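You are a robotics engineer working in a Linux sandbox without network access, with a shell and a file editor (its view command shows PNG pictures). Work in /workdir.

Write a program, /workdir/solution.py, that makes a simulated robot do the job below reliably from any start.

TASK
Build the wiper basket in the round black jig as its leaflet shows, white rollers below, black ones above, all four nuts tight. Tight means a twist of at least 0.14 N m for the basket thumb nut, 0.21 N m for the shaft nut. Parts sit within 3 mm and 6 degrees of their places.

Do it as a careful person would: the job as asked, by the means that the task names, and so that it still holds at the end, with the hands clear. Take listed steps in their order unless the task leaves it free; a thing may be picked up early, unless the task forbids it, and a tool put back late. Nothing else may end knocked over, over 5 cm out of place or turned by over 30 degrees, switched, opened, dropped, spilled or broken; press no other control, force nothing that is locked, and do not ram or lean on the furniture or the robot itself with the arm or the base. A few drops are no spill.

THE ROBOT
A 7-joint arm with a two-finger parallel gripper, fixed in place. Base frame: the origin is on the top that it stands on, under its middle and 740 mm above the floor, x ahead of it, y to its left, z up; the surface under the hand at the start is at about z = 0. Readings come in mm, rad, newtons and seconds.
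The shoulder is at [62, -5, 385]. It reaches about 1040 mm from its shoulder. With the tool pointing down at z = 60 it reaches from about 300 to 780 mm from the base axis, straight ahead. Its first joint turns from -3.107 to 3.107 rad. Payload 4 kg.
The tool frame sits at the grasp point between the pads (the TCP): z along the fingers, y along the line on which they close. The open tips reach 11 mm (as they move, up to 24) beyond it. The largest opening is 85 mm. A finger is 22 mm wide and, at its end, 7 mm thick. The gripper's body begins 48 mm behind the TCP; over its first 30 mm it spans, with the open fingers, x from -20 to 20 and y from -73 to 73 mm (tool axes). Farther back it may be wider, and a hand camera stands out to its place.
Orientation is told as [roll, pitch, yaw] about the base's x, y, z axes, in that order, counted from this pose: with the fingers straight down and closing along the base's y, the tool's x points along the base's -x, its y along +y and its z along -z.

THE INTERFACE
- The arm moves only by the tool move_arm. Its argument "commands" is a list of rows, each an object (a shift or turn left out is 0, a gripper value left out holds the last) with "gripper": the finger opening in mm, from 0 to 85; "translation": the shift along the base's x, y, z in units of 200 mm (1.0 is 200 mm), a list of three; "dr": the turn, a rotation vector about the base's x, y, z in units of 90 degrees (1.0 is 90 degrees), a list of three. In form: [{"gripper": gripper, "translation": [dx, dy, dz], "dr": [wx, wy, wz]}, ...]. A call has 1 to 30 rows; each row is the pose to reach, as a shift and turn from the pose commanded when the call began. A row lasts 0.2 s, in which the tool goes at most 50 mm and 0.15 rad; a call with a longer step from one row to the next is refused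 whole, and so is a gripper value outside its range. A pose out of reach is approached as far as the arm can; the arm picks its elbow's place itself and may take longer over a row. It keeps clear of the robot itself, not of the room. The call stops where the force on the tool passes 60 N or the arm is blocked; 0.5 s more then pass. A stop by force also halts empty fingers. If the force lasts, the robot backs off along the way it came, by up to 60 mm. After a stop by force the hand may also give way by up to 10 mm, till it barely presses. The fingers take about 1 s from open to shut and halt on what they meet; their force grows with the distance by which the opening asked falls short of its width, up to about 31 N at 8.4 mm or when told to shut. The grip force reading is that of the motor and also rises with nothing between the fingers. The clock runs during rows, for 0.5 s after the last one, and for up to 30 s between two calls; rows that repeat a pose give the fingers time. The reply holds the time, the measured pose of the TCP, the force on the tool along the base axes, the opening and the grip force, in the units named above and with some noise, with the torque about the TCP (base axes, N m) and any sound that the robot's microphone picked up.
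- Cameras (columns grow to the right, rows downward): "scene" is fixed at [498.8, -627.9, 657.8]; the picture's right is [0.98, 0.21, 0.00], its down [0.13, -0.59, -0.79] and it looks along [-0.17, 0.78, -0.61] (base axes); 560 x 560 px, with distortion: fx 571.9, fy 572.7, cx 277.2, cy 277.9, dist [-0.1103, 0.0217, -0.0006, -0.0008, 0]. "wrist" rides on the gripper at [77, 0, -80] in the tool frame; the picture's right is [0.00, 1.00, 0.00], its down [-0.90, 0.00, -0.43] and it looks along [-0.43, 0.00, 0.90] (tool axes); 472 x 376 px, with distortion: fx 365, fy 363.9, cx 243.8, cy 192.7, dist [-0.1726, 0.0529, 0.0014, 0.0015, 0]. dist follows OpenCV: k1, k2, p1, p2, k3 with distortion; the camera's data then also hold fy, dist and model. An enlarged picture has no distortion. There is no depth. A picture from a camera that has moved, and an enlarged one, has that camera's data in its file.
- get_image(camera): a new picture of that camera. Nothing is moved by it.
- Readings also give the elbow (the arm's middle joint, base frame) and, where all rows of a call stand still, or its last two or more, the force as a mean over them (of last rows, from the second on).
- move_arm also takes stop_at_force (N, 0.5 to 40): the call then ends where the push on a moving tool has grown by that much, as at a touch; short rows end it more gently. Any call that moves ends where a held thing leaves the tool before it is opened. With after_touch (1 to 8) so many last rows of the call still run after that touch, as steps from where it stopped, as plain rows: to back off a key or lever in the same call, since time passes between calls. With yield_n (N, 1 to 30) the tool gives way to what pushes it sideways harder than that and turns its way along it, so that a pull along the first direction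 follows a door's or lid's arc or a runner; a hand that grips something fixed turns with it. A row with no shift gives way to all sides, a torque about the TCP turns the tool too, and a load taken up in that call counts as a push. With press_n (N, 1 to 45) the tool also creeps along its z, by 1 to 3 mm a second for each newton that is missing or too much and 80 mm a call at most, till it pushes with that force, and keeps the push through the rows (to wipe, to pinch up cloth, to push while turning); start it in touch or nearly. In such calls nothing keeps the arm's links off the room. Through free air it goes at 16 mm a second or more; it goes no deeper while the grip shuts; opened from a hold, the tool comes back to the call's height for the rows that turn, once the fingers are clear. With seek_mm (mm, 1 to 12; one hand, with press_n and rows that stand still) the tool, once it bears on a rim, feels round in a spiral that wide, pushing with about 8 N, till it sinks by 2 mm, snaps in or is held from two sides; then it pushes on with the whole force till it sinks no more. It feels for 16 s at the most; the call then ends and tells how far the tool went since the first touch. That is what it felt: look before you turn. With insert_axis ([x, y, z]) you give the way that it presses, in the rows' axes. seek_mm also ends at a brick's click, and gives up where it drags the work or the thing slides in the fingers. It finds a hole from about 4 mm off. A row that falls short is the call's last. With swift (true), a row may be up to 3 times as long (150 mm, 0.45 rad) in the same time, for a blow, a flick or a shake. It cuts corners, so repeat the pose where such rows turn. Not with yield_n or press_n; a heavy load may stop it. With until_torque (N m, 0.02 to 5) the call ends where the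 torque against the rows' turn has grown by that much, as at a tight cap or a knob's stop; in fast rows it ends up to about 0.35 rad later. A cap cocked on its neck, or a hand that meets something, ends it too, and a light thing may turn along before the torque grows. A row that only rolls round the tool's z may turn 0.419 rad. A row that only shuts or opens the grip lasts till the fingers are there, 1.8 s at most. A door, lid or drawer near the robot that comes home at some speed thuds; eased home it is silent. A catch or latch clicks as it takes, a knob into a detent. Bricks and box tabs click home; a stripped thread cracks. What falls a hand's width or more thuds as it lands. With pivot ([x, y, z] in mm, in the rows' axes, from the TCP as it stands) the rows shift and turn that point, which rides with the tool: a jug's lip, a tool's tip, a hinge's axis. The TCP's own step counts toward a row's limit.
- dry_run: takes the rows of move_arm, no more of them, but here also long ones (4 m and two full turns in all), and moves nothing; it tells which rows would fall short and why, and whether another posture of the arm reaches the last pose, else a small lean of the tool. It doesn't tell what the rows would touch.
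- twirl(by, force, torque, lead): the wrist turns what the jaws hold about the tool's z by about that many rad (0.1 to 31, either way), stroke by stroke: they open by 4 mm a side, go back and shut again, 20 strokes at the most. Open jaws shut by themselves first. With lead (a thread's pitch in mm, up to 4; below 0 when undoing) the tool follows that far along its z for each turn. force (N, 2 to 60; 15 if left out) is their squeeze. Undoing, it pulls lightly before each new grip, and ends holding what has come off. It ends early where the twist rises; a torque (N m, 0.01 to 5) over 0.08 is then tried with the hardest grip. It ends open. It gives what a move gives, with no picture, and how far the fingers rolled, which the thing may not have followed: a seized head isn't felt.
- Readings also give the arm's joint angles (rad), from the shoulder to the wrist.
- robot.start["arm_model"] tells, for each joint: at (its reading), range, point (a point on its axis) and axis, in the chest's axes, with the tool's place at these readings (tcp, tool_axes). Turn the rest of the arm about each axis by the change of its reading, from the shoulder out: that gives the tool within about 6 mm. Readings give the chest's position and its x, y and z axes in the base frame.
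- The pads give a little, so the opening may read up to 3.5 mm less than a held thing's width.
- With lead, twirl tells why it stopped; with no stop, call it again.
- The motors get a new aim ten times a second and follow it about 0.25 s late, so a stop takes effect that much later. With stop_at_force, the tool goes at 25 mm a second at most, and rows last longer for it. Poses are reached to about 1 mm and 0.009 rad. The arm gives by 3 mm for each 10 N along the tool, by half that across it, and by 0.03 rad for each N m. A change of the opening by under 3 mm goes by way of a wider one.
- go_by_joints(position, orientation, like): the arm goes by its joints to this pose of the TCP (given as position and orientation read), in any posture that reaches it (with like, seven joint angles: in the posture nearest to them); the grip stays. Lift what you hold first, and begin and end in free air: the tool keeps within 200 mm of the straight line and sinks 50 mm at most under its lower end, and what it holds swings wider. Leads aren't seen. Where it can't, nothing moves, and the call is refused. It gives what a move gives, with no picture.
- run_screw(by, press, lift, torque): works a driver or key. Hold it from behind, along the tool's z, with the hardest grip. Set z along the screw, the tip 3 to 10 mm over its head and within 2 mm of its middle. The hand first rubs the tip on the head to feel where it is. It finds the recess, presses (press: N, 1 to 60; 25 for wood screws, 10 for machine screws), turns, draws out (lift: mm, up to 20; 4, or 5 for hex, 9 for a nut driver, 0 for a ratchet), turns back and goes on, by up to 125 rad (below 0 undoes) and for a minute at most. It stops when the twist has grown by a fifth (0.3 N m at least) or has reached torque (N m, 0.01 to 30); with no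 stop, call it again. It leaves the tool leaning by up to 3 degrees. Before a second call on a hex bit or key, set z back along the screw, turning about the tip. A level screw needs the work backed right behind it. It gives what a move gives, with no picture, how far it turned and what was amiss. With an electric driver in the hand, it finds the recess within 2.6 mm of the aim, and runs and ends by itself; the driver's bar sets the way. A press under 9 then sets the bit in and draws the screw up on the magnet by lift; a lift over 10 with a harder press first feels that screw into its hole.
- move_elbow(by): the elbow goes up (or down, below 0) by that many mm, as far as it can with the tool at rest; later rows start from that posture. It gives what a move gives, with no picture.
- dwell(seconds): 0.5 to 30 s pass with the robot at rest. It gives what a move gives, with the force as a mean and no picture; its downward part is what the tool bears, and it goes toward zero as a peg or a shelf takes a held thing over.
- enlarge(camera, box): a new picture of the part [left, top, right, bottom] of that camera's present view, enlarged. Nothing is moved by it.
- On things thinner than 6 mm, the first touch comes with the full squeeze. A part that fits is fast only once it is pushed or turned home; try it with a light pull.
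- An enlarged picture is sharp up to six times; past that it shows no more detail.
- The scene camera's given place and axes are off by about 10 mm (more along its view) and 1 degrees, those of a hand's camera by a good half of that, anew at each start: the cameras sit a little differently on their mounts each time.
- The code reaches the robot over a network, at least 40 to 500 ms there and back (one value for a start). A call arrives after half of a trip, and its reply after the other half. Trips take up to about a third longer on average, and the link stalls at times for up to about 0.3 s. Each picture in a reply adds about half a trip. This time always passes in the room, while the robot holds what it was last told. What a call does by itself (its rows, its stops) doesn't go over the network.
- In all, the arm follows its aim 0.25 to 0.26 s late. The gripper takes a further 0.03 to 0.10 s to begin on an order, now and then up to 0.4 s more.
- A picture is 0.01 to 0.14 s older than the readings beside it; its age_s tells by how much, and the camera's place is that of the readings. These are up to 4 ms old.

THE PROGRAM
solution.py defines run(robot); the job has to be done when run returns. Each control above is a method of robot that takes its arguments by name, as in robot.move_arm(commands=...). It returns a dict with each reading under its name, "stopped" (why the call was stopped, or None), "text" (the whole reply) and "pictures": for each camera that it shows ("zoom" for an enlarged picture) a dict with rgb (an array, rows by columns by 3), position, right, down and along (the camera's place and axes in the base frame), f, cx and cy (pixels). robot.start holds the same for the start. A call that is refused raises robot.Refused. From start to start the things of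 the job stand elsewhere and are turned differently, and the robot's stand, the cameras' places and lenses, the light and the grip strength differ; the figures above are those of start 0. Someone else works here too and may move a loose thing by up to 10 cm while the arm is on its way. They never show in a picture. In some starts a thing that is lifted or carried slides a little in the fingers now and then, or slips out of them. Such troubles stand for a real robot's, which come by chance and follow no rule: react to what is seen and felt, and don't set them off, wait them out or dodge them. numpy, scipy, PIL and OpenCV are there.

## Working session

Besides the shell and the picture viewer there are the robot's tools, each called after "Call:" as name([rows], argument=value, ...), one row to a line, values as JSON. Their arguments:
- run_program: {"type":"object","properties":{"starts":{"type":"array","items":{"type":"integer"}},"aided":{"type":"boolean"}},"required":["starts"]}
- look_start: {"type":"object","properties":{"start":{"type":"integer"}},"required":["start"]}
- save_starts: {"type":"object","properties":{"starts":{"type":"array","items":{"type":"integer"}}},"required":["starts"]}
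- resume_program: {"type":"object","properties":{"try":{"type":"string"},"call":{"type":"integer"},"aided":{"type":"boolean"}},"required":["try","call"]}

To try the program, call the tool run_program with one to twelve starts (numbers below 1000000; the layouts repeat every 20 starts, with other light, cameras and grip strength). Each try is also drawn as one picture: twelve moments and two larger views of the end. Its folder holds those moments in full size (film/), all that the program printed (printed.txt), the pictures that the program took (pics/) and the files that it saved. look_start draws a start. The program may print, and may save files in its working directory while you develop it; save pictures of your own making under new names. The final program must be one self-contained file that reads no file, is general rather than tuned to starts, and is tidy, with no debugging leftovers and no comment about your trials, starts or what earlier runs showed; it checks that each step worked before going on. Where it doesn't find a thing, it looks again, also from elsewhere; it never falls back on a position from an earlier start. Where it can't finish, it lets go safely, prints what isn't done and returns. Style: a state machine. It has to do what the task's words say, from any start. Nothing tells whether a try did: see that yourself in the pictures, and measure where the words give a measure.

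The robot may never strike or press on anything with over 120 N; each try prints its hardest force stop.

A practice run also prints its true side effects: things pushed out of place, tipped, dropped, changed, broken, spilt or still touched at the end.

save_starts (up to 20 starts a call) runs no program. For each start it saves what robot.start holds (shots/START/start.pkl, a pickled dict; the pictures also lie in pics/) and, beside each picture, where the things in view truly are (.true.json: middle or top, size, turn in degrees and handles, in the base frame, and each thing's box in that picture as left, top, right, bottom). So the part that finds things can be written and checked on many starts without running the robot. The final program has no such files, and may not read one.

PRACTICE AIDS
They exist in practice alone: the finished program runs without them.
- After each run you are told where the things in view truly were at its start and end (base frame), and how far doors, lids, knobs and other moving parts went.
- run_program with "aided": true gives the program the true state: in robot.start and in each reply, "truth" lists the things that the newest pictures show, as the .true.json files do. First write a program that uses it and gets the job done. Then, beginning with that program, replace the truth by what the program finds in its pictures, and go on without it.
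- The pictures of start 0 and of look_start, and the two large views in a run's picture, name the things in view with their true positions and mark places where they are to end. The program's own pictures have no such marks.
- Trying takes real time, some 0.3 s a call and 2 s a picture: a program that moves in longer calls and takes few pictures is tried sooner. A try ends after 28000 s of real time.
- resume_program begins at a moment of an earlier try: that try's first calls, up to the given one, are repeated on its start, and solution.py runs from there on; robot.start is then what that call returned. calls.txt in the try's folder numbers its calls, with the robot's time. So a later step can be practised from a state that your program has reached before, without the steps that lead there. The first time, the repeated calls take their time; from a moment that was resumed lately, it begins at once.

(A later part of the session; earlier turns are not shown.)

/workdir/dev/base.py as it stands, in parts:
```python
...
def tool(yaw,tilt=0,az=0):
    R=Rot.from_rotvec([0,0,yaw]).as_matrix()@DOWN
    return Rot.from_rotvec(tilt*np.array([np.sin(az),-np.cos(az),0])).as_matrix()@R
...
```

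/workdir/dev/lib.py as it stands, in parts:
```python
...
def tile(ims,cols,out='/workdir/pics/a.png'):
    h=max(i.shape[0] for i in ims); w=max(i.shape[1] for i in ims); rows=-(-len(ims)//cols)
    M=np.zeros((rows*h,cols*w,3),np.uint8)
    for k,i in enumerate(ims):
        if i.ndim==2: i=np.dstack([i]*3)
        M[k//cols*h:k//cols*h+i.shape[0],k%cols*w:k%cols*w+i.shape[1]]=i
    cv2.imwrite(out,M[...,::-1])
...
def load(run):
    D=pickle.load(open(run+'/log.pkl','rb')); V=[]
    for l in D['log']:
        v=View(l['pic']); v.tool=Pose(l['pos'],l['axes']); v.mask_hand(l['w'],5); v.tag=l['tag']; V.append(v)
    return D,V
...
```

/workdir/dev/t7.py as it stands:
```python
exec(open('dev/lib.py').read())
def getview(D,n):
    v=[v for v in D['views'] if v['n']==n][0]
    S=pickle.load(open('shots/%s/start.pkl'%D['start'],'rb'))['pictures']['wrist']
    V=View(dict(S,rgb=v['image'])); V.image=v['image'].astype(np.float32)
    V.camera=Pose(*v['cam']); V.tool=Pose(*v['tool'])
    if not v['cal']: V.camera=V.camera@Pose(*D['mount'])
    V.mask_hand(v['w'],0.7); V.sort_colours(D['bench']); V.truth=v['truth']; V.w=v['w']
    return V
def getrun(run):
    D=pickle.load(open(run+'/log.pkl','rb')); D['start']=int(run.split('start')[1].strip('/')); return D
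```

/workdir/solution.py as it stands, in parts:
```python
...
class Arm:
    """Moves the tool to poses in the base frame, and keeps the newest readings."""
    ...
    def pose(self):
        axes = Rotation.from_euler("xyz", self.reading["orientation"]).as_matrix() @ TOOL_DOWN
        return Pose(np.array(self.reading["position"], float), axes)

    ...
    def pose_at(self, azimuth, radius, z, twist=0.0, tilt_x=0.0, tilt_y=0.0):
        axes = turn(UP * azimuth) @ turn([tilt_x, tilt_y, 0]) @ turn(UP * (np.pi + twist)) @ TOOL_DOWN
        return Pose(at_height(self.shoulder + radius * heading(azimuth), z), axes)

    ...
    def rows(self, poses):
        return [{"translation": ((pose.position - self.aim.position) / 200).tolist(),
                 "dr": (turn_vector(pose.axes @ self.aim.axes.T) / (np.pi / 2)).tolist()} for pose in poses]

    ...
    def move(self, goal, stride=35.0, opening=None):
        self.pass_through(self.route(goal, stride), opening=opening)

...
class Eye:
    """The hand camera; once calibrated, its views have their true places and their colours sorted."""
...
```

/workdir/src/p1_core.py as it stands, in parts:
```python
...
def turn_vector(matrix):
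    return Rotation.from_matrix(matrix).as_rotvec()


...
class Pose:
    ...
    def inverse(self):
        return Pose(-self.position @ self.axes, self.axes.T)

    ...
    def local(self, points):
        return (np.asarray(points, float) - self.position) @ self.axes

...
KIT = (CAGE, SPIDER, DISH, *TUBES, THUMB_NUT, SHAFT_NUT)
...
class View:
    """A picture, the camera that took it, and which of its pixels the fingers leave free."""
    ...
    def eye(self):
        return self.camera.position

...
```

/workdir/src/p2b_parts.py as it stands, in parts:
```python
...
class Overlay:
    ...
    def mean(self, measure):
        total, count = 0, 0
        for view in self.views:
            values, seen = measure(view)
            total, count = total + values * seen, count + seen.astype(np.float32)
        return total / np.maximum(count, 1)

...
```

```bash
cd /workdir && python3 - <<'EOF'
import pickle
for run in ('021_start9','021_start5'):
    D=pickle.load(open('runs/%s/log.pkl'%run,'rb')); print(run)
    for v in D['views'][-26:]:
        print(v['n'],v['call'],[(x['name'].split()[-2],x['centre'],x['yaw']) for x in v['truth'] if ('nut' in x['name'] and x['centre'][2]>125) or 'cage' in x['name']])
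EOF
grep -v '^\s*$' runs/021_start9/printed.txt | awk '/^\[79[0-9]s|^\[80[0-9]s|^\[81[0-9]s/{f=1} /^\[11[5-9][0-9]s/{f=0} f' | cut -c1-200 | head -120
```

```text
021_start9
80 356 [('rod', [482.0, 154.0, 85.0], -135.0), ('thumb', [508.0, 129.0, 134.0], 36.0), ('thumb', [487.0, 209.0, 141.0], 92.0)]
81 365 [('rod', [482.0, 154.0, 85.0], -136.0), ('thumb', [507.0, 128.0, 134.0], 35.0), ('thumb', [487.0, 209.0, 134.0], 96.0)]
82 370 [('rod', [482.0, 154.0, 85.0], -136.0), ('thumb', [507.0, 128.0, 134.0], 35.0), ('thumb', [487.0, 209.0, 134.0], 96.0)]
83 374 [('rod', [482.0, 154.0, 85.0], -136.0), ('thumb', [429.0, 150.0, 177.0], 103.0), ('thumb', [507.0, 128.0, 134.0], 35.0), ('thumb', [487.0, 209.0, 134.0], 96.0)]
84 379 [('rod', [482.0, 154.0, 85.0], -136.0), ('thumb', [429.0, 151.0, 144.0], 103.0), ('thumb', [507.0, 128.0, 134.0], 35.0), ('thumb', [487.0, 209.0, 134.0], 96.0)]
85 381 [('rod', [482.0, 154.0, 85.0], -136.0), ('thumb', [430.0, 152.0, 156.0], 103.0), ('thumb', [507.0, 128.0, 134.0], 35.0), ('thumb', [487.0, 209.0, 134.0], 96.0)]
86 384 [('rod', [482.0, 154.0, 85.0], -136.0), ('thumb', [507.0, 128.0, 134.0], 35.0), ('thumb', [487.0, 209.0, 134.0], 96.0)]
87 392 [('rod', [482.0, 154.0, 85.0], -136.0), ('thumb', [507.0, 128.0, 134.0], 35.0), ('thumb', [487.0, 209.0, 134.0], 96.0)]
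88 398 [('rod', [482.0, 154.0, 85.0], -136.0), ('thumb', [507.0, 128.0, 134.0], 35.0), ('thumb', [487.0, 209.0, 134.0], 96.0)]
89 402 [('rod', [482.0, 154.0, 85.0], -136.0), ('thumb', [429.0, 152.0, 177.0], 133.0), ('thumb', [507.0, 128.0, 134.0], 35.0), ('thumb', [487.0, 209.0, 134.0], 96.0)]
90 406 [('rod', [482.0, 154.0, 85.0], -136.0), ('thumb', [429.0, 152.0, 144.0], 133.0), ('thumb', [507.0, 128.0, 134.0], 35.0), ('thumb', [487.0, 209.0, 134.0], 96.0)]
91 408 [('rod', [482.0, 154.0, 85.0], -136.0), ('thumb', [428.0, 151.0, 178.0], 133.0), ('thumb', [507.0, 128.0, 134.0], 35.0), ('thumb', [487.0, 209.0, 134.0], 96.0)]
92 411 [('rod', [482.0, 154.0, 85.0], -136.0), ('thumb', [507.0, 128.0, 134.0], 35.0), ('thumb', [487.0, 209.0, 134.0], 96.0)]
93 419 [('rod', [482.0, 154.0, 85.0], -136.0), ('thumb', [507.0, 128.0, 134.0], 35.0), ('thumb', [487.0, 209.0, 134.0], 96.0)]
94 424 [('rod', [482.0, 154.0, 85.0], -136.0), ('thumb', [507.0, 128.0, 134.0], 35.0), ('thumb', [487.0, 209.0, 134.0], 96.0)]
95 428 [('rod', [482.0, 154.0, 85.0], -136.0), ('thumb', [429.0, 152.0, 177.0], 73.0), ('thumb', [507.0, 128.0, 134.0], 35.0), ('thumb', [487.0, 209.0, 134.0], 96.0)]
96 436 [('rod', [482.0, 154.0, 85.0], -136.0), ('thumb', [427.0, 150.0, 141.0], 71.0), ('thumb', [507.0, 128.0, 134.0], 35.0), ('thumb', [487.0, 209.0, 134.0], 96.0)]
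97 445 [('rod', [482.0, 154.0, 85.0], -136.0), ('thumb', [427.0, 151.0, 134.0], 72.0), ('thumb', [507.0, 128.0, 134.0], 35.0), ('thumb', [487.0, 209.0, 134.0], 96.0)]
98 451 [('rod', [482.0, 154.0, 85.0], -136.0), ('thumb', [427.0, 151.0, 134.0], 72.0), ('thumb', [507.0, 128.0, 134.0], 35.0), ('thumb', [487.0, 209.0, 134.0], 96.0)]
99 455 [('rod', [482.0, 154.0, 85.0], -136.0), ('thumb', [427.0, 151.0, 134.0], 72.0), ('thumb', [507.0, 128.0, 134.0], 35.0), ('thumb', [487.0, 209.0, 134.0], 96.0)]
100 464 [('rod', [482.0, 154.0, 85.0], -136.0), ('thumb', [427.0, 151.0, 134.0], 72.0), ('thumb', [507.0, 128.0, 134.0], 35.0), ('thumb', [487.0, 209.0, 134.0], 96.0)]
101 466 [('rod', [482.0, 154.0, 85.0], -136.0), ('thumb', [427.0, 151.0, 134.0], 72.0), ('thumb', [507.0, 128.0, 134.0], 35.0), ('thumb', [487.0, 209.0, 134.0], 96.0)]
102 469 [('rod', [482.0, 154.0, 85.0], -136.0), ('thumb', [427.0, 151.0, 134.0], 72.0), ('thumb', [507.0, 128.0, 134.0], 35.0), ('thumb', [487.0, 209.0, 134.0], 96.0)]
103 474 [('rod', [482.0, 154.0, 85.0], -136.0), ('thumb', [427.0, 151.0, 134.0], 72.0), ('thumb', [507.0, 128.0, 134.0], 35.0), ('thumb', [487.0, 209.0, 134.0], 96.0)]
104 478 [('rod', [482.0, 154.0, 85.0], -136.0), ('thumb', [427.0, 151.0, 134.0], 72.0), ('thumb', [507.0, 128.0, 134.0], 35.0), ('thumb', [487.0, 209.0, 134.0], 96.0), ('shaft', [475.0, 164.0, 209.0], 109.0)]
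105 484 [('rod', [482.0, 154.0, 85.0], -136.0), ('thumb', [427.0, 151.0, 134.0], 72.0), ('thumb', [507.0, 128.0, 134.0], 35.0), ('thumb', [487.0, 209.0, 134.0], 96.0), ('shaft', [475.0, 162.0, 175.0], 111.0)]
021_start5
63 272 [('rod', [533.0, 159.0, 85.0], 105.0)]
64 275 [('rod', [533.0, 159.0, 85.0], 105.0)]
65 277 [('rod', [533.0, 159.0, 85.0], 105.0)]
66 282 [('rod', [533.0, 159.0, 85.0], 105.0)]
67 286 [('rod', [533.0, 159.0, 85.0], 105.0)]
68 293 [('rod', [533.0, 159.0, 85.0], 105.0)]
69 298 [('rod', [533.0, 159.0, 85.0], 105.0)]
70 302 [('rod', [533.0, 159.0, 85.0], 105.0), ('thumb', [579.0, 127.0, 175.0], 40.0)]
71 305 [('rod', [533.0, 159.0, 85.0], 105.0), ('thumb', [578.0, 128.0, 141.0], 40.0)]
72 314 [('rod', [533.0, 159.0, 85.0], 106.0), ('thumb', [578.0, 129.0, 134.0], 41.0)]
73 319 [('rod', [533.0, 159.0, 85.0], 106.0), ('thumb', [578.0, 129.0, 134.0], 41.0)]
74 323 [('rod', [533.0, 159.0, 85.0], 106.0), ('thumb', [578.0, 129.0, 134.0], 41.0), ('thumb', [556.0, 209.0, 176.0], -16.0)]
75 328 [('rod', [534.0, 160.0, 85.0], 105.0), ('thumb', [579.0, 129.0, 134.0], 41.0), ('thumb', [557.0, 209.0, 141.0], -17.0)]
76 337 [('rod', [533.0, 160.0, 85.0], 106.0), ('thumb', [579.0, 129.0, 134.0], 42.0), ('thumb', [557.0, 209.0, 134.0], -15.0)]
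77 342 [('rod', [533.0, 160.0, 85.0], 106.0), ('thumb', [579.0, 129.0, 134.0], 42.0), ('thumb', [557.0, 209.0, 134.0], -15.0)]
78 346 [('rod', [533.0, 160.0, 85.0], 106.0), ('thumb', [579.0, 129.0, 134.0], 42.0), ('thumb', [498.0, 149.0, 176.0], 31.0), ('thumb', [557.0, 209.0, 134.0], -15.0)]
79 355 [('rod', [533.0, 160.0, 85.0], 106.0), ('thumb', [579.0, 129.0, 134.0], 42.0), ('thumb', [498.0, 150.0, 141.0], 31.0), ('thumb', [556.0, 209.0, 134.0], -15.0)]
80 364 [('rod', [533.0, 160.0, 85.0], 106.0), ('thumb', [579.0, 130.0, 134.0], 42.0), ('thumb', [498.0, 150.0, 134.0], 33.0), ('thumb', [556.0, 210.0, 134.0], -15.0)]
81 369 [('rod', [533.0, 160.0, 85.0], 106.0), ('thumb', [579.0, 130.0, 134.0], 42.0), ('thumb', [498.0, 150.0, 134.0], 33.0), ('thumb', [556.0, 210.0, 134.0], -15.0)]
82 373 [('rod', [533.0, 160.0, 85.0], 106.0), ('thumb', [579.0, 130.0, 134.0], 42.0), ('thumb', [498.0, 150.0, 134.0], 33.0), ('thumb', [556.0, 210.0, 134.0], -15.0)]
83 384 [('rod', [533.0, 160.0, 85.0], 106.0), ('thumb', [579.0, 130.0, 134.0], 42.0), ('thumb', [498.0, 150.0, 134.0], 33.0), ('thumb', [556.0, 210.0, 134.0], -15.0)]
84 386 [('rod', [533.0, 160.0, 85.0], 106.0), ('thumb', [579.0, 130.0, 134.0], 42.0), ('thumb', [498.0, 150.0, 134.0], 33.0), ('thumb', [556.0, 210.0, 134.0], -15.0)]
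85 389 [('rod', [533.0, 160.0, 85.0], 106.0), ('thumb', [579.0, 130.0, 134.0], 42.0), ('thumb', [498.0, 150.0, 134.0], 33.0), ('thumb', [556.0, 210.0, 134.0], -15.0)]
86 394 [('rod', [533.0, 160.0, 85.0], 106.0), ('thumb', [579.0, 130.0, 134.0], 42.0), ('thumb', [498.0, 150.0, 134.0], 33.0), ('thumb', [556.0, 210.0, 134.0], -15.0)]
87 398 [('rod', [533.0, 160.0, 85.0], 106.0), ('thumb', [579.0, 130.0, 134.0], 42.0), ('thumb', [498.0, 150.0, 134.0], 33.0), ('thumb', [556.0, 210.0, 134.0], -15.0), ('shaft', [544.0, 162.0, 209.0], -47.0)]
88 402 [('rod', [533.0, 160.0, 85.0], 106.0), ('thumb', [579.0, 130.0, 134.0], 42.0), ('thumb', [498.0, 150.0, 134.0], 33.0), ('thumb', [556.0, 210.0, 134.0], -15.0), ('shaft', [544.0, 163.0, 173.0], -46.0)]
[804s real 1296 call 327 pic 73] choose 
    thumb nut [351.64 246.38   7.84] lean 0.00 
[804s real 1296 call 327 pic 73] approach 
    check 1 views 0.82 [ 0.33 -0.33 -0.  ] lean 0.00
    plan r 382 z 27.5 twist -0.00 tilt 0.00 0.00 cost 3 w 24+18  [[351.0, 246.0, 8.0], 0]
[808s real 1303 call 331 pic 74] grasp 
      move 8 [351.8, 245.6, 27.3] [-0.1, -0.2, 0.6] 42.5  []
    held [-1.5  -0.25 27.5 ] axis [   0.43   -0.   -100.  ] 0.97 w 23.6 
[819s real 1314 call 336 pic 75] judge_grip 
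    plan r 477 z 153.0 twist 0.84 tilt 0.00 -0.00 cost 0 w 24+10  
[819s real 1315 call 337 pic 75] align 
    held [-1.57 -0.29 27.43] axis [  1.01  -0.   -99.99] 0.93 w 23.6 
    cage [0.01 0.23] -0.008 0.73
[829s real 1330 call 343 pic 76] insert 
      move 5 [488.8, 211.0, 163.0] [-0.6, 0.6, -0.4] 23.2 stopped in row 3: the force on the tool changed by []
insert: the thumb nut stopped 10 mm above its seat
[831s real 1336 call 345 pic 77] recover 
    held [-1.91 -0.3  27.2 ] axis [  3.95   0.05 -99.92] 0.83 w 23.2 
[833s real 1341 call 347 pic 78] judge_grip 
    plan r 475 z 152.8 twist -2.30 tilt -0.03 0.03 cost 0 w 24+10  
[833s real 1344 call 348 pic 78] align 
    held [-2.06 -0.32 27.  ] axis [  5.43   0.12 -99.85] 0.92 w 23.2 
    cage [ 0.2 -0. ] -0.006 0.64
[847s real 1364 call 354 pic 79] insert 
      move 5 [486.9, 209.6, 160.2] [0.1, 0.6, 0.6] 23.2 stopped in row 3: the force on the tool changed by []
    held [-2.2  -0.32 26.94] axis [  6.7    0.1  -99.78] 0.96 w 23.2 h -2.8
[848s real 1370 call 356 pic 80] tighten 
      twirl 13.788 [486.9, 209.7, 155.3] [-0.6, 0.0, -0.2] [0.01, 0.01, -0.01] 35.1 None []
      twirl 15.708 [487.0, 210.2, 152.0] [-0.5, 0.5, -0.1] [0.01, -0.02, 0.04] 35.0 None []
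      twirl 7.854 [488.1, 209.4, 151.2] [-1.2, 0.4, 0.4] [0.01, -0.01, 0.03] 35.7 the twist at the wrist rose to the torque asked for []
fitted: thumb nut
[1038s real 1822 call 362 pic 80] choose 
    thumb nut [317.6   70.45   7.85] lean 0.00 
[1038s real 1822 call 362 pic 80] approach 
    check 1 views 0.73 [-0.04 -0.11 -0.01] lean 0.00
    plan r 267 z 27.5 twist -0.00 tilt 0.00 0.00 cost 3 w 24+18  [[317.0, 70.0, 8.0], 0]
[1043s real 1829 call 366 pic 81] grasp 
      move 8 [317.3, 70.2, 27.4] [-0.6, -0.3, 0.0] 42.4  []
    held [-1.36 -0.22 27.3 ] axis [   0.13    0.04 -100.  ] 0.95 w 24.1 
[1053s real 1837 call 371 pic 82] judge_grip 
    plan r 399 z 152.8 twist -0.13 tilt -0.00 -0.00 cost 0 w 24+10  
[1053s real 1839 call 372 pic 82] align 
    held [-1.44 -0.27 27.23] axis [   0.8     0.07 -100.  ] 0.96 w 24.1 
    cage [ 0.12 -0.06] -0.008 0.78
[1063s real 1851 call 377 pic 83] insert 
      move 5 [429.3, 151.0, 162.5] [-0.1, -0.6, -0.7] 24.1 stopped in row 3: the force on the tool changed by []
insert: the thumb nut stopped 10 mm above its seat
[1064s real 1858 call 379 pic 84] recover 
    held [-2.8  -0.18 27.16] axis [ 12.74   0.02 -99.19] 0.88 w 24.1 
[1066s real 1864 call 381 pic 85] judge_grip 
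[1066s real 1864 call 381 pic 85] set_down 
      move 3 [338.4, 158.1, 26.6] [1.0, 0.3, 0.4] 24.1 stopped in row 6: the force on the tool changed by []
    plan r 320 z 27.3 twist 0.01 tilt 0.00 -0.13 cost -41 w 24+10 lean 0.00 
[1080s real 1884 call 389 pic 86] choose 
    thumb nut [339.09 158.77   7.85] lean 0.00 
[1080s real 1884 call 389 pic 86] approach 
    check 1 views 0.77 [ 1.71  0.96 -0.01] lean 0.00
    plan r 323 z 27.5 twist 0.00 tilt 0.00 0.00 cost 3 w 24+18  [[340.0, 159.0, 8.0], 0]
[1083s real 1891 call 393 pic 87] grasp 
      move 8 [340.6, 158.9, 28.7] [0.0, -0.1, -0.4] 42.1  []
    held [-1.51 -0.22 27.4 ] axis [   0.56    0.02 -100.  ] 0.92 w 24.2 
[1095s real 1905 call 399 pic 88] judge_grip 
    plan r 399 z 152.9 twist 0.39 tilt 0.00 -0.01 cost 0 w 24+10  
[1095s real 1906 call 400 pic 88] align 
    held [-1.59 -0.26 27.35] axis [  1.28   0.03 -99.99] 0.96 w 24.2 
    cage [-0.28  0.27] -0.011 0.71
[1103s real 1918 call 404 pic 89] insert 
      move 5 [429.4, 151.9, 162.5] [0.3, 0.6, -0.9] 24.2 stopped in row 3: the force on the tool changed by []
insert: the thumb nut stopped 10 mm above its seat
[1105s real 1926 call 406 pic 90] recover 
    held [-1.58 -0.31 27.03] axis [  1.39   0.03 -99.99] 0.96 w 24.2 
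[1107s real 1932 call 408 pic 91] judge_grip 
[1107s real 1932 call 408 pic 91] set_down 
      move 3 [339.8, 159.3, 27.1] [-0.1, 0.3, 0.5] 24.2 stopped in row 6: the force on the tool changed by []
    plan r 322 z 27.1 twist 0.01 tilt -0.00 -0.01 cost -42 w 24+10 lean 0.00 
[1121s real 1953 call 416 pic 92] choose 
    thumb nut [338.59 159.14   7.85] lean 0.00 
[1121s real 1953 call 416 pic 92] approach 
    check 1 views 0.77 [ 1.56  0.36 -0.01] lean 0.00
    plan r 322 z 27.5 twist 0.00 tilt 0.00 0.00 cost 3 w 24+18  [[340.0, 159.0, 8.0], 0]
[1124s real 1959 call 420 pic 93] grasp 
      move 8 [340.2, 158.9, 28.3] [0.3, -0.3, -0.3] 42.0  []
    held [-1.44 -0.23 28.4 ] axis [   0.36   -0.02 -100.  ] 0.91 w 23.9 
[1135s real 1969 call 425 pic 94] judge_grip 
    plan r 398 z 153.9 twist -0.66 tilt -0.00 -0.00 cost 0 w 24+10  
[1135s real 1971 call 426 pic 94] align 
    held [-1.57 -0.29 28.3 ] axis [  1.37  -0.05 -99.99] 0.96 w 23.9 
    cage [-0.44  0.11] -0.012 0.69
[1148s real 1989 call 434 pic 95] insert 
      move 5 [427.9, 150.2, 161.2] [1.1, 0.3, 0.7] 23.9 stopped in row 3: the force on the tool changed by []
    held [-1.68 -0.35 27.39] axis [  2.09  -0.07 -99.98] 0.91 w 23.9 h -2.2
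```

```bash
cd /workdir && grep -l "audit\|twirl" runs/*/printed.txt; grep -h "^audit" runs/*/printed.txt | cut -c1-300; grep -h -i "torque" runs/00[2-9]*/printed.txt runs/01[0-5]*/printed.txt | cut -c1-260 | head -40
```

```text
runs/012_start19/printed.txt
runs/014_start0/printed.txt
runs/016_start0/printed.txt
runs/017_start2/printed.txt
runs/017_start4/printed.txt
runs/018_start14/printed.txt
runs/018_start18/printed.txt
runs/018_start3/printed.txt
runs/020_start12/printed.txt
runs/020_start13/printed.txt
runs/020_start17/printed.txt
runs/020_start6/printed.txt
runs/021_start5/printed.txt
runs/021_start9/printed.txt
audit thumb nut 23.9 -0.005:0.26
audit thumb nut 24.1 -0.005:0.14 -0.018:0.16 -0.028:0.21 -0.038:0.20 -0.047:0.29
audit thumb nut 23.4 -0.006:0.17 -0.016:0.23 -0.027:0.25 -0.037:0.24 -0.048:0.24 -0.060:0.32
audit shaft nut 28.0 -0.003:0.20 -0.012:0.29 -0.021:0.32 -0.031:0.43
audit thumb nut 23.9 -0.007:0.17 -0.019:0.13 -0.033:0.15 -0.045:0.18 -0.054:0.14 -0.071:0.12 -0.080:0.11 -0.094:0.12 -0.108:0.16 -0.118:0.09 -0.132:0.12 -0.143:0.13 -0.157:0.11 -0.166:0.09
audit thumb nut 24.0 -0.012:0.15 -0.021:0.09 -0.037:0.14 -0.049:0.10 -0.057:0.12 -0.075:0.11 -0.082:0.11 -0.096:0.12 -0.109:0.10 -0.118:0.13 -0.134:0.08 -0.141:0.11 -0.155:0.11 -0.164:0.13
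audit thumb nut 23.6 -0.007:0.16 -0.021:0.13 -0.033:0.12 -0.045:0.10 -0.056:0.10 -0.073:0.09 -0.082:0.10 -0.098:0.06 -0.110:0.10 -0.117:0.09 -0.129:0.06 -0.145:0.09 -0.157:0.05 -0.166:-0.01
audit shaft nut 27.9 -0.004:0.07 -0.018:0.16 -0.030:0.21 -0.044:0.20 -0.051:0.19 -0.065:0.21 -0.077:0.23 -0.091:0.15 -0.103:0.19 -0.119:0.17 -0.126:0.18 -0.140:0.17 -0.156:0.10 -0.161:0.17
dict_keys(['stopped', 'text', 'time', 'position', 'orientation', 'contact_force', 'wrist_torque', 'grip_width', 'grip_force', 'joint angles', 'elbow', 'chest position', 'chest axes', 'truth', 'pictures', 'arm_model'])
dict_keys(['stopped', 'text', 'time', 'position', 'orientation', 'contact_force', 'wrist_torque', 'grip_width', 'grip_force', 'joint angles', 'elbow', "joints allow a turn about the tool's z of", 'chest position', 'chest axes', 'truth', 'pictures']) time: 2.0
wrist_torque: [0.04, -0.01, 0.0]
dict_keys(['stopped', 'text', 'time', 'position', 'orientation', 'contact_force', 'mean force', 'wrist_torque', 'grip_width', 'grip_force', 'joint angles', 'elbow', 'chest position', 'chest axes', 'truth', 'pictures']) time: 3.8
wrist_torque: [-0.01, 0.03, 0.0]
wrist_torque: [0.01, 0.0, 0.01]
wrist_torque: [0.01, 0.03, -0.03]
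stopped: the jaws are shut, and hold nothing ['stopped', 'text', 'time', 'position', 'orientation', 'contact_force', 'mean force', 'wrist_torque', 'grip_width', 'grip_force', 'joint angles', 'elbow', 'chest position', 'chest axes', 'fingers rolled', 'strokes',
TW 31 real 78.91468334197998 t 234.4 p [486.4, 208.5, 154.6] F [-0.2, -0.7, -0.1] T [0.02, -0.01, 0.01] w 35.3 gf 0.2 q [0.763, 0.738, 0.485, 1.765, -0.489, 0.752, -1.709] stop the twist at the wrist rose to the torque asked for [-0.005, -0.011, 1.454] 11.903 
stopped: the twist at the wrist rose to the torque asked for
TW 31 real 95.81149482727051 t 441.7 p [473.9, 163.8, 191.1] F [-1.2, 0.7, 0.2] T [0.02, -0.02, -0.03] w 41.0 gf 0.0 q [0.777, 0.644, 0.593, 1.833, -0.471, 0.81, -1.789] stop the twist at the wrist rose to the torque asked for [-0.005, 0.007, 1.297] 15.149 7 :
stopped: the twist at the wrist rose to the torque asked for
wrist_torque: [0.0, -0.01, 0.0]
      twirl 6.51 [508.1, 127.5, 152.6] [-0.5, 0.2, -0.1] [0.01, -0.01, -0.02] 35.2 the twist at the wrist rose to the torque asked for []
      twirl 4.538 [487.5, 209.4, 154.8] [0.4, -0.1, -0.2] [-0.01, 0.01, 0.01] 35.2 the twist at the wrist rose to the torque asked for []
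['mean force: [-1.53, -0.42, 5.67]', 'the tool went since the first touch: [0.9, 1.1, -1.6]'] ['stopped', 'text', 'time', 'position', 'orientation', 'contact_force', 'mean force', 'wrist_torque', 'grip_width', 'grip_force', 'joint angles', 'elbow', "joints all
wrist_torque: [0.01, -0.02, 0.01]
```

```bash
cd /workdir && cat > dev/t14.py <<'EOF'
exec(open('dev/t7.py').read())
import re
KEY={'thumb nut':'basket thumb nut','shaft nut':'shaft nut','white roller':'white wiper roller','black roller':'black wiper roller','spacer tube':'spacer tube','spreader dish':'spreader dish'}
SH={s.name:s for s in KIT}
def nums(s): return np.array([float(x) for x in re.findall(r'-?\d+\.?\d*',s)])
for run in sys.argv[1:]:
    D=getrun(run); V={v['n']:v for v in D['views']}
    L=[l for l in open(run+'/printed.txt') if l.strip()]
    name=None; state=None; rows={}
    for l in L:
        m=re.match(r'\[(\d+)s real \d+ call (\d+) pic (\d+)\] (\w+)',l)
        if m: state=m.group(4); pic=int(m.group(3)); continue
        if state=='choose' and l.startswith('    ') and '[' in l: name=l.strip().split(' [')[0]
        if l.startswith('    held') and state in('grasp','align') and name in KEY:
            x=nums(l); pos=x[:3]; ax=x[3:6]/100
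            if ax[2]>-0.99 or pic+1 not in V: continue
            v=V[pic+1]; tool=Pose(*v['tool']); mid=pos+ax*SH[name].height/2
            T=[tool.local(t['centre']) for t in v['truth'] if t['name']==KEY[name]]
            if not T: continue
            t=min(T,key=lambda t:np.linalg.norm(t-mid))
            if np.linalg.norm(t-mid)<5: rows.setdefault('nut' if 'thumb' in name else 'tube' if 'roller' in name or 'spacer' in name else name,[]).append(np.r_[mid-t,mid[0] if state=='grasp' else np.nan])
    print(run[5:],'mount',D['mount'][0].round(1),(1000*turn_vector(D['mount'][1])).round(1))
    for k,r in rows.items(): r=np.array(r); print('    %-14s n=%2d err'%(k,len(r)),r[:,:3].mean(0).round(2),'sd',r[:,:3].std(0).round(2),'measured x at grasp %.2f'%np.nanmedian(r[:,3]))
EOF
python3 dev/t14.py runs/017_* runs/018_* runs/020_* runs/021_*
```

```text
017_start2 mount [2.4 3.  2.3] [-3.1 -5.9 13.4]
    tube           n=12 err [-0.59  0.31 -0.01] sd [0.37 0.33 0.3 ] measured x at grasp -0.68
    nut            n= 7 err [-0.64  0.51  0.28] sd [0.56 0.36 0.19] measured x at grasp -0.70
    spreader dish  n= 2 err [-0.07  0.59  0.97] sd [0.12 0.34 0.1 ] measured x at grasp -0.64
    shaft nut      n= 2 err [-0.46  0.59  0.38] sd [0.46 0.12 0.1 ] measured x at grasp -0.70
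017_start4 mount [  1.9  -5.4 -10.3] [-3.9  0.7 -0.2]
    tube           n=17 err [-0.31  0.42 -0.02] sd [0.31 0.35 0.25] measured x at grasp -0.70
    nut            n= 8 err [-0.11  0.08  0.09] sd [0.46 0.19 0.28] measured x at grasp -0.78
    spreader dish  n= 2 err [0.19 0.38 0.51] sd [0.44 0.11 0.11] measured x at grasp -0.41
    shaft nut      n= 3 err [-0.67  0.57  0.43] sd [0.11 0.27 0.1 ] measured x at grasp -1.32
018_start13 mount [-0.5  1.3  7.6] [ -7.6  -3.8 -10.7]
    tube           n=14 err [-0.23  0.42  0.21] sd [0.31 0.37 0.32] measured x at grasp -0.05
018_start14 mount [ 3.9 -2.6  7.6] [-4.1  3.  -5.1]
    tube           n=11 err [ 0.23  0.53 -0.32] sd [0.38 0.3  0.35] measured x at grasp -0.12
    nut            n= 6 err [ 0.54  0.79 -0.1 ] sd [0.23 0.38 0.15] measured x at grasp -0.20
    spreader dish  n= 2 err [0.28 0.58 0.65] sd [0.26 0.14 0.02] measured x at grasp -0.13
    shaft nut      n= 2 err [-0.29  0.59  0.08] sd [0.2  0.17 0.05] measured x at grasp -0.23
018_start18 mount [ 3.9 -4.1 -6.3] [3.7 0.7 5.5]
    tube           n=13 err [ 0.38 -0.04 -0.37] sd [0.23 0.4  0.26] measured x at grasp -0.70
    nut            n= 9 err [ 0.31 -0.13 -0.19] sd [0.42 0.32 0.17] measured x at grasp -0.06
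    spreader dish  n= 2 err [ 0.86 -0.35  0.14] sd [0.21 0.21 0.18] measured x at grasp -0.07
    shaft nut      n= 2 err [0.14 0.21 0.35] sd [0.04 0.03 0.16] measured x at grasp -1.28
018_start3 mount [ 1.8 -3.7 -1. ] [13.9  2.5 -4.3]
    tube           n=16 err [-0.22 -0.43 -0.24] sd [0.43 0.29 0.31] measured x at grasp -0.44
    nut            n= 7 err [-0.11 -0.76 -0.16] sd [0.38 0.29 0.29] measured x at grasp -0.85
    spreader dish  n= 2 err [-0.21 -0.47  0.15] sd [0.26 0.19 0.26] measured x at grasp -0.30
    shaft nut      n= 2 err [-0.25 -0.32 -0.03] sd [0.08 0.12 0.04] measured x at grasp -1.30
020_start12 mount [ -4.2   2.9 -12.1] [1.4 4.5 2.2]
    tube           n=16 err [-0.94  0.14 -0.05] sd [0.38 0.26 0.26] measured x at grasp 0.61
    nut            n= 6 err [-0.85 -0.01  0.24] sd [0.3  0.48 0.13] measured x at grasp 0.12
    spreader dish  n= 3 err [-0.52  0.33  0.79] sd [0.61 0.45 0.23] measured x at grasp 0.90
    shaft nut      n= 2 err [-1.22  0.41  0.15] sd [0.04 0.16 0.17] measured x at grasp 1.10
020_start13 mount [-0.6  1.2  7.7] [ -8.1  -3.3 -10.8]
    tube           n=14 err [-0.36  0.26  0.13] sd [0.37 0.31 0.35] measured x at grasp 0.12
    nut            n= 6 err [-0.22  0.15  0.22] sd [0.35 0.26 0.09] measured x at grasp -0.34
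    spreader dish  n= 2 err [0.09 0.59 0.89] sd [0.19 0.11 0.05] measured x at grasp -0.48
    shaft nut      n= 2 err [-0.58  0.12  0.78] sd [0.31 0.05 0.17] measured x at grasp -0.17
020_start17 mount [-0.3  4.1 -0.9] [-6.7  7.5  8.5]
    tube           n=15 err [-0.44  0.14  0.23] sd [0.27 0.39 0.36] measured x at grasp 0.92
    nut            n= 7 err [-0.15  0.14  0.41] sd [0.3  0.29 0.19] measured x at grasp 0.95
    spreader dish  n= 3 err [-0.55  0.2   0.87] sd [0.18 0.23 0.18] measured x at grasp 1.09
    shaft nut      n= 2 err [-0.66  0.41  0.91] sd [0.42 0.06 0.38] measured x at grasp 0.53
020_start6 mount [ 1.5 -2.4 -8.7] [ 10.7  -0.8 -15.2]
    tube           n=14 err [-0.2  -0.12 -0.06] sd [0.35 0.29 0.43] measured x at grasp -0.86
    nut            n= 8 err [0.   0.   0.06] sd [0.36 0.31 0.34] measured x at grasp -0.68
    spreader dish  n= 2 err [-0.06 -0.01  0.35] sd [0.26 0.07 0.16] measured x at grasp 0.18
    shaft nut      n= 2 err [-0.25 -0.32  0.3 ] sd [0.16 0.27 0.06] measured x at grasp -0.62
021_start5 mount [ 2.1 -3.7  2.7] [10.8  3.1  1.4]
    tube           n=12 err [-0.79  0.46 -0.27] sd [0.4  0.34 0.37] measured x at grasp 0.10
    nut            n= 6 err [-0.81  0.42 -0.01] sd [0.42 0.41 0.33] measured x at grasp -0.03
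    spreader dish  n= 2 err [-0.91  0.68  0.33] sd [0.06 0.19 0.22] measured x at grasp 0.59
    shaft nut      n= 2 err [-1.4   0.64  0.72] sd [0.17 0.37 0.31] measured x at grasp 0.19
021_start9 mount [-1.4 -1.5 -3.4] [-4.6 10.7 -2.7]
    tube           n=15 err [ 0.07 -0.01  0.08] sd [0.29 0.25 0.22] measured x at grasp -1.25
    nut            n=11 err [ 0.31 -0.09  0.22] sd [0.21 0.44 0.29] measured x at grasp -1.47
    spreader dish  n= 2 err [ 0.46 -0.1   0.56] sd [0.45 0.34 0.06] measured x at grasp -1.28
    shaft nut      n= 2 err [-0.04 -0.36  0.42] sd [0.06 0.48 0.11] measured x at grasp 0.02
```

```bash
cd /workdir && cat > dev/t15.py <<'EOF'
exec(open('dev/t7.py').read())
D=getrun('runs/021_start9'); print('jig',D['jig'][0],Pose(*D['jig']).yaw)
for n in (75,76,77,79,80,82,83,84,88,89,90,94,95,96):
    v=getview(D,n); T=[t for t in v.truth if 'thumb' in t['name']]
    t=min(T,key=lambda t:np.linalg.norm(v.tool.local(t['centre'])-[0,0,19]))
    print(n,'tool',v.tool.position,'x axis',v.tool.axes[:,0],'z',v.tool.axes[:,2],'nut',t['centre'],t['tilt'],'local',v.tool.local(t['centre']))
ims=[]
for n in (83,84,89,90):
    v=getview(D,n); im=cv2.resize(v.image[120:376,130:360].astype(np.uint8),None,fx=2.6,fy=2.6,interpolation=cv2.INTER_CUBIC); ims.append(im)
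tile(ims,2)
EOF
python3 dev/t15.py
```

```text
jig [474.425 163.039   0.   ] -0.7861605547474985
75 tool [353.374 246.116  27.418] x axis [ 0.764  0.645 -0.002] z [-0.    -0.002 -1.   ] nut [352.0, 245.0, 8.0] 0 local [-1.74  -0.057 19.421]
76 tool [489.398 210.32  196.309] x axis [0.263 0.965 0.005] z [-0.     0.005 -1.   ] nut [488.0, 209.0, 177.0] 0 local [-1.741 -0.967 19.302]
77 tool [489.839 211.934 162.936] x axis [0.264 0.964 0.005] z [-0.002  0.005 -1.   ] nut [489.0, 210.0, 144.0] 6 local [-2.177 -0.243 18.926]
79 tool [486.471 208.86  194.349] x axis [-0.261 -0.965  0.037] z [-0.01  -0.035 -0.999] nut [486.0, 210.0, 175.0] 4 local [-1.689  0.74  19.301]
80 tool [486.738 208.987 160.095] x axis [-0.268 -0.962  0.053] z [-0.017 -0.05  -0.999] nut [487.0, 209.0, 141.0] 0 local [-1.09  -0.303 19.064]
82 tool [318.393  70.446  27.152] x axis [ 0.965  0.26  -0.006] z [-0.007  0.002 -1.   ] nut [317.0, 70.0, 8.0] 1 local [-1.347  0.144 19.16 ]
83 tool [430.64  150.327 195.791] x axis [ 0.969  0.248 -0.003] z [-0.004  0.006 -1.   ] nut [429.0, 150.0, 177.0] 1 local [-1.623  0.039 18.795]
84 tool [430.686 151.056 162.503] x axis [0.968 0.249 0.009] z [ 0.008  0.004 -1.   ] nut [429.0, 151.0, 144.0] 7 local [-1.817 -0.331 18.488]
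88 tool [341.974 159.686  26.947] x axis [ 0.868  0.497 -0.001] z [ 0.    -0.001 -1.   ] nut [340.0, 159.0, 8.0] 0 local [-2.043 -0.409 18.948]
89 tool [430.61  152.782 196.034] x axis [0.717 0.697 0.005] z [ 0.002  0.005 -1.   ] nut [429.0, 152.0, 177.0] 1 local [-1.791 -0.518 19.027]
90 tool [430.368 152.274 162.443] x axis [0.716 0.698 0.014] z [ 0.011  0.009 -1.   ] nut [429.0, 152.0, 144.0] 3 local [-1.429 -0.782 18.423]
94 tool [341.961 158.819  28.323] x axis [ 0.871  0.491 -0.002] z [-0.003  0.003 -1.   ] nut [340.0, 158.0, 8.0] 0 local [-2.077 -0.172 20.328]
95 tool [430.566 151.361 197.202] x axis [ 0.961 -0.276 -0.   ] z [ 0.001  0.005 -1.   ] nut [429.0, 152.0, 177.0] 0 local [-1.68  -0.073 20.202]
96 tool [429.288 149.867 161.136] x axis [ 0.964 -0.266  0.017] z [ 0.017 -0.003 -1.   ] nut [427.0, 150.0, 141.0] 0 local [-2.578  0.514 20.095]
```

View /workdir/pics/a.png

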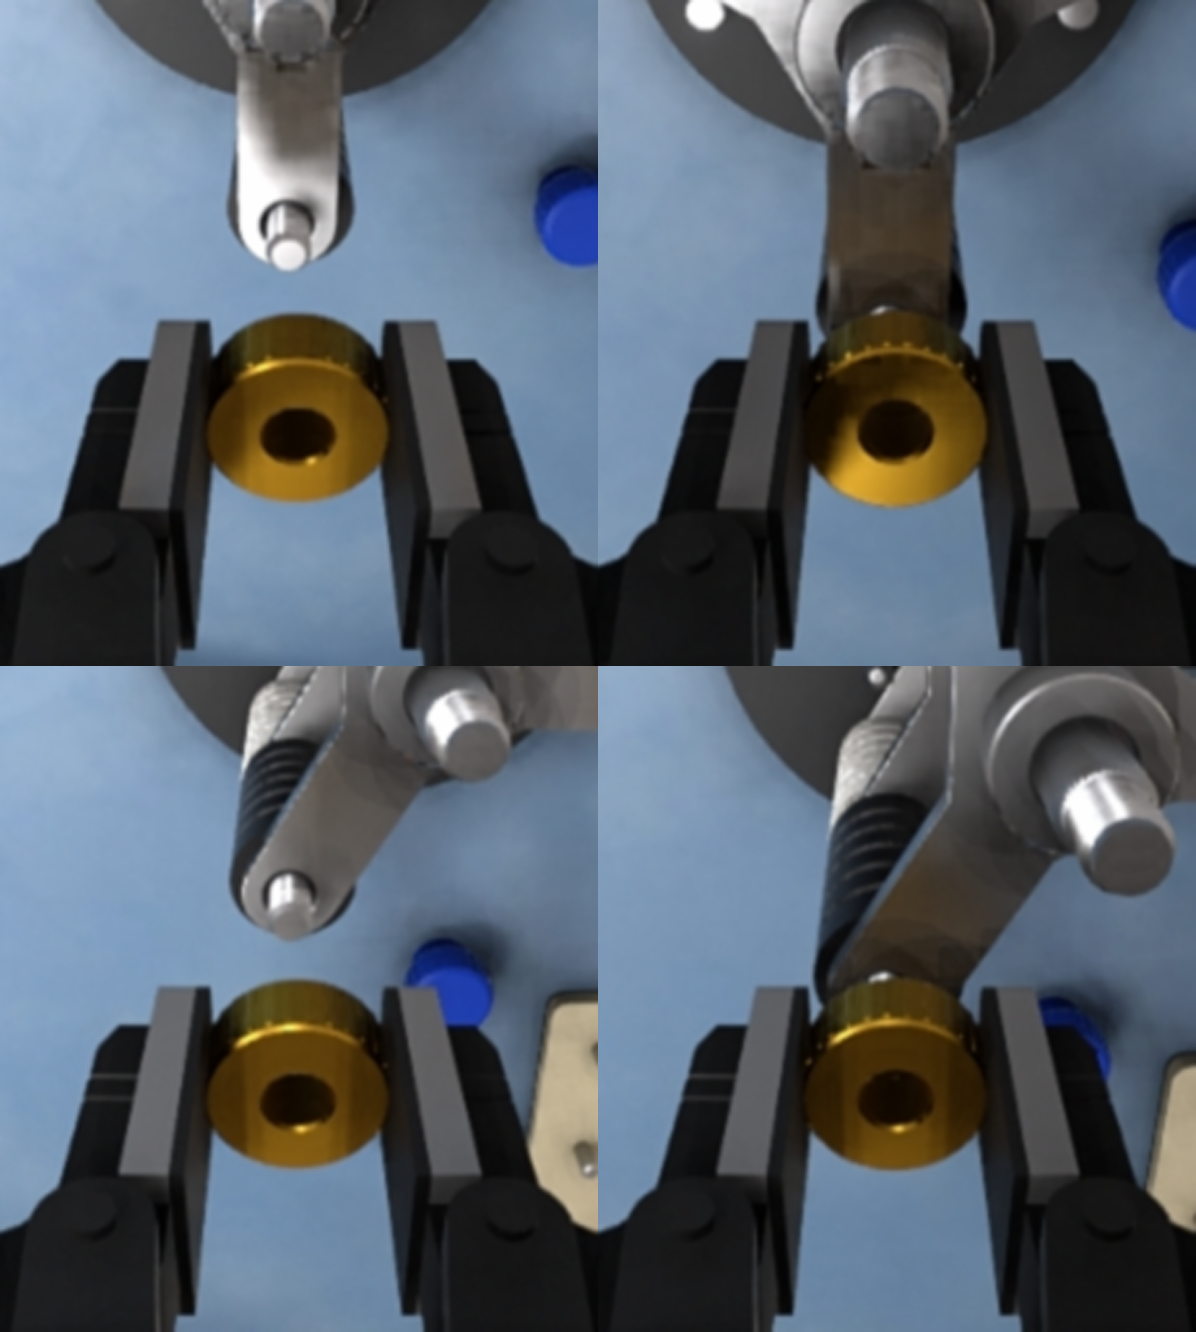

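```bash
cd /workdir && cat src/p1_core.py > solution.py && cat src/p2_find.py src/p2b_parts.py src/p3_arm.py >> solution.py && cat >> solution.py <<'EOF'

def run(robot):
    np.set_printoptions(precision=2,suppress=True,linewidth=200)
    arm=Arm(robot); eye=Eye(robot,arm)
    print('on_tool',eye.on_tool.position,turn_vector(eye.on_tool.axes)*1000)
    for az,r,z,tw in ((0,480,330,0),(0,480,330,0),(0.4,400,200,0),(0.4,400,200,1.5),(0.4,400,200,-1.5),(0.4,600,200,0),(-0.2,300,200,0)):
        arm.move(arm.pose_at(az,r,z,tw)); before=arm.pose
        for k in range(2):
            rep=robot.get_image(camera='wrist'); v=View(rep['pictures']['wrist']); arm.reading=rep
            rel=arm.pose.inverse()@v.camera; t=v.camera@eye.on_tool.inverse()
            print((az,r,z,tw),'rel',rel.position,turn_vector(rel.axes)*1000,'tool-reading',t.position-arm.pose.position,'vs move reply',arm.pose.position-before.position,rep['orientation'])
EOF
```

```text
(no output)
```

Call:
run_program(starts=[9,12], aided=true)

```text
start 9: the program crashed; ended at 7 s after 3 calls; force stops 0; side effects: none; picture: runs/022_start9/film.png
truly, at the start (base frame, mm): rod cage middle [754.0, 285.0, 77.0], turned -150.0 degrees; steel spider middle [585.0, 428.0, 9.0], turned -64.0 degrees; steel spider middle [454.0, 354.0, 9.0], turned 147.0 degrees; white wiper roller middle [293.0, -2.0, 25.0], turned 146.0 degrees; white wiper roller middle [299.0, -121.0, 25.0], turned -49.0 degrees; white wiper roller middle [545.0, 233.0, 25.0], turned -35.0 degrees; black wiper roller middle [487.0, 204.0, 33.0], turned 148.0 degrees; black wiper roller middle [227.0, 209.0, 25.0], turned -36.0 degrees; black wiper roller middle [470.0, 111.0, 34.0], turned -130.0 degrees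; spacer tube middle [287.0, 229.0, 19.0], turned 147.0 degrees; spreader dish middle [580.0, 51.0, 7.0], turned -135.0 degrees; basket thumb nut middle [317.0, 70.0, 8.0], turned 104.0 degrees; basket thumb nut middle [571.0, 193.0, 8.0], turned 101.0 degrees; basket thumb nut middle [351.0, 246.0, 8.0], turned -118.0 degrees; shaft nut middle [398.0, 49.0, 13.0], turned 55.0 degrees; lint-free wipe carton middle [491.0, -350.0, 40.0], turned -141.0 degrees
truly, at the end (base frame, mm): rod cage middle [754.0, 285.0, 77.0], turned -150.0 degrees; steel spider middle [585.0, 428.0, 9.0], turned -64.0 degrees; steel spider middle [454.0, 354.0, 9.0], turned 147.0 degrees; white wiper roller middle [293.0, -2.0, 25.0], turned 146.0 degrees; white wiper roller middle [299.0, -121.0, 25.0], turned -49.0 degrees; white wiper roller middle [545.0, 233.0, 25.0], turned -35.0 degrees; black wiper roller middle [487.0, 204.0, 33.0], turned 148.0 degrees; black wiper roller middle [227.0, 209.0, 25.0], turned -36.0 degrees; black wiper roller middle [470.0, 111.0, 34.0], turned -130.0 degrees; spacer tube middle [287.0, 229.0, 19.0], turned 147.0 degrees; spreader dish middle [580.0, 51.0, 7.0], turned -135.0 degrees; basket thumb nut middle [317.0, 70.0, 8.0], turned 104.0 degrees; basket thumb nut middle [571.0, 193.0, 8.0], turned 101.0 degrees; basket thumb nut middle [351.0, 246.0, 8.0], turned -118.0 degrees; shaft nut middle [398.0, 49.0, 13.0], turned 55.0 degrees; wiper basket leaflet middle [696.0, -82.0, 133.0], turned -134.0 degrees
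on_tool [ 76.2  -0.4 -80.6] [-350.4  -348.22 1542.83]
Traceback (most recent call last):
  File "solution.py", line 1060, in run
    rel=arm.pose.inverse()@v.camera; t=v.camera@eye.on_tool.inverse()
        ^^^^^^^^
  File "solution.py", line 881, in pose
    axes = Rotation.from_euler("xyz", self.reading["orientation"]).as_matrix() @ TOOL_DOWN
                                      ~~~~~~~~~~~~^^^^^^^^^^^^^^^
KeyError: 'orientation'

start 12: the program crashed; ended at 8 s after 3 calls; force stops 0; side effects: none; picture: runs/022_start12/film.png
truly, at the start (base frame, mm): rod cage middle [718.0, 364.0, 77.0], turned -105.0 degrees; steel spider middle [535.0, 326.0, 9.0], turned -134.0 degrees; steel spider middle [689.0, 156.0, 9.0], turned -121.0 degrees; white wiper roller middle [446.0, 283.0, 12.0], turned 31.0 degrees; white wiper roller middle [503.0, -84.0, 25.0], turned -124.0 degrees; white wiper roller middle [472.0, -2.0, 33.0], turned -96.0 degrees; black wiper roller middle [324.0, 78.0, 25.0], turned 121.0 degrees; black wiper roller middle [496.0, 196.0, 33.0], turned 176.0 degrees; black wiper roller middle [591.0, 120.0, 25.0], turned -111.0 degrees; spacer tube middle [367.0, -189.0, 19.0], turned -120.0 degrees; spreader dish middle [511.0, 89.0, 7.0], turned 118.0 degrees; basket thumb nut middle [617.0, 228.0, 8.0], turned -171.0 degrees; basket thumb nut middle [274.0, 158.0, 8.0], turned 60.0 degrees; basket thumb nut middle [622.0, 51.0, 8.0], turned 107.0 degrees; shaft nut middle [280.0, -13.0, 13.0], turned 61.0 degrees
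truly, at the end (base frame, mm): rod cage middle [718.0, 364.0, 77.0], turned -105.0 degrees; steel spider middle [535.0, 326.0, 9.0], turned -134.0 degrees; steel spider middle [689.0, 156.0, 9.0], turned -121.0 degrees; white wiper roller middle [446.0, 283.0, 12.0], turned 31.0 degrees; white wiper roller middle [503.0, -84.0, 25.0], turned -124.0 degrees; white wiper roller middle [472.0, -2.0, 33.0], turned -96.0 degrees; black wiper roller middle [324.0, 78.0, 25.0], turned 121.0 degrees; black wiper roller middle [496.0, 196.0, 33.0], turned 176.0 degrees; black wiper roller middle [591.0, 120.0, 25.0], turned -111.0 degrees; spacer tube middle [367.0, -189.0, 19.0], turned -120.0 degrees; spreader dish middle [511.0, 89.0, 7.0], turned 118.0 degrees; basket thumb nut middle [617.0, 228.0, 8.0], turned -171.0 degrees; basket thumb nut middle [274.0, 158.0, 8.0], turned 60.0 degrees; basket thumb nut middle [622.0, 51.0, 8.0], turned 107.0 degrees; shaft nut middle [280.0, -13.0, 13.0], turned 61.0 degrees; wiper basket leaflet middle [712.0, -62.0, 133.0], turned -134.0 degrees
on_tool [ 77.42   0.   -80.68] [-347.29 -347.94 1540.84]
Traceback (most recent call last):
  File "solution.py", line 1060, in run
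    rel=arm.pose.inverse()@v.camera; t=v.camera@eye.on_tool.inverse()
        ^^^^^^^^
  File "solution.py", line 881, in pose
    axes = Rotation.from_euler("xyz", self.reading["orientation"]).as_matrix() @ TOOL_DOWN
                                      ~~~~~~~~~~~~^^^^^^^^^^^^^^^
KeyError: 'orientation'
```

```bash
cd /workdir && cat runs/022*/printed.txt | cut -c1-250; python3 - <<'EOF'
import pickle
S=pickle.load(open('/workdir/shots/9/start.pkl','rb')); print({k:v for k,v in S['pictures']['wrist'].items() if k!='rgb'}, S['position'],S['orientation'])
EOF
```

```text
on_tool [ 77.42   0.   -80.68] [-347.29 -347.94 1540.84]
Traceback (most recent call last):
  File "solution.py", line 1060, in run
    rel=arm.pose.inverse()@v.camera; t=v.camera@eye.on_tool.inverse()
        ^^^^^^^^
  File "solution.py", line 881, in pose
    axes = Rotation.from_euler("xyz", self.reading["orientation"]).as_matrix() @ TOOL_DOWN
                                      ~~~~~~~~~~~~^^^^^^^^^^^^^^^
KeyError: 'orientation'
on_tool [ 76.2  -0.4 -80.6] [-350.4  -348.22 1542.83]
Traceback (most recent call last):
  File "solution.py", line 1060, in run
    rel=arm.pose.inverse()@v.camera; t=v.camera@eye.on_tool.inverse()
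        ^^^^^^^^
  File "solution.py", line 881, in pose
    axes = Rotation.from_euler("xyz", self.reading["orientation"]).as_matrix() @ TOOL_DOWN
                                      ~~~~~~~~~~~~^^^^^^^^^^^^^^^
KeyError: 'orientation'
{'position': array([ 420.8, -219.6,  407. ]), 'right': array([1.0e-04, 1.0e+00, 1.4e-03]), 'down': array([ 9.024e-01, -7.000e-04,  4.308e-01]), 'along': array([ 0.4308,  0.0013, -0.9024]), 'f': 365.0, 'cx': 243.8, 'cy': 192.7, 'fy': 363.9, 'dist': array([-0.1726,  0.0529,  0.0014,  0.0015,  0.    ]), 'model': 'radial', 'age_s': 0.051} [497.0, -219.2, 326.4] [0.0, 0.0, 0.0]
```

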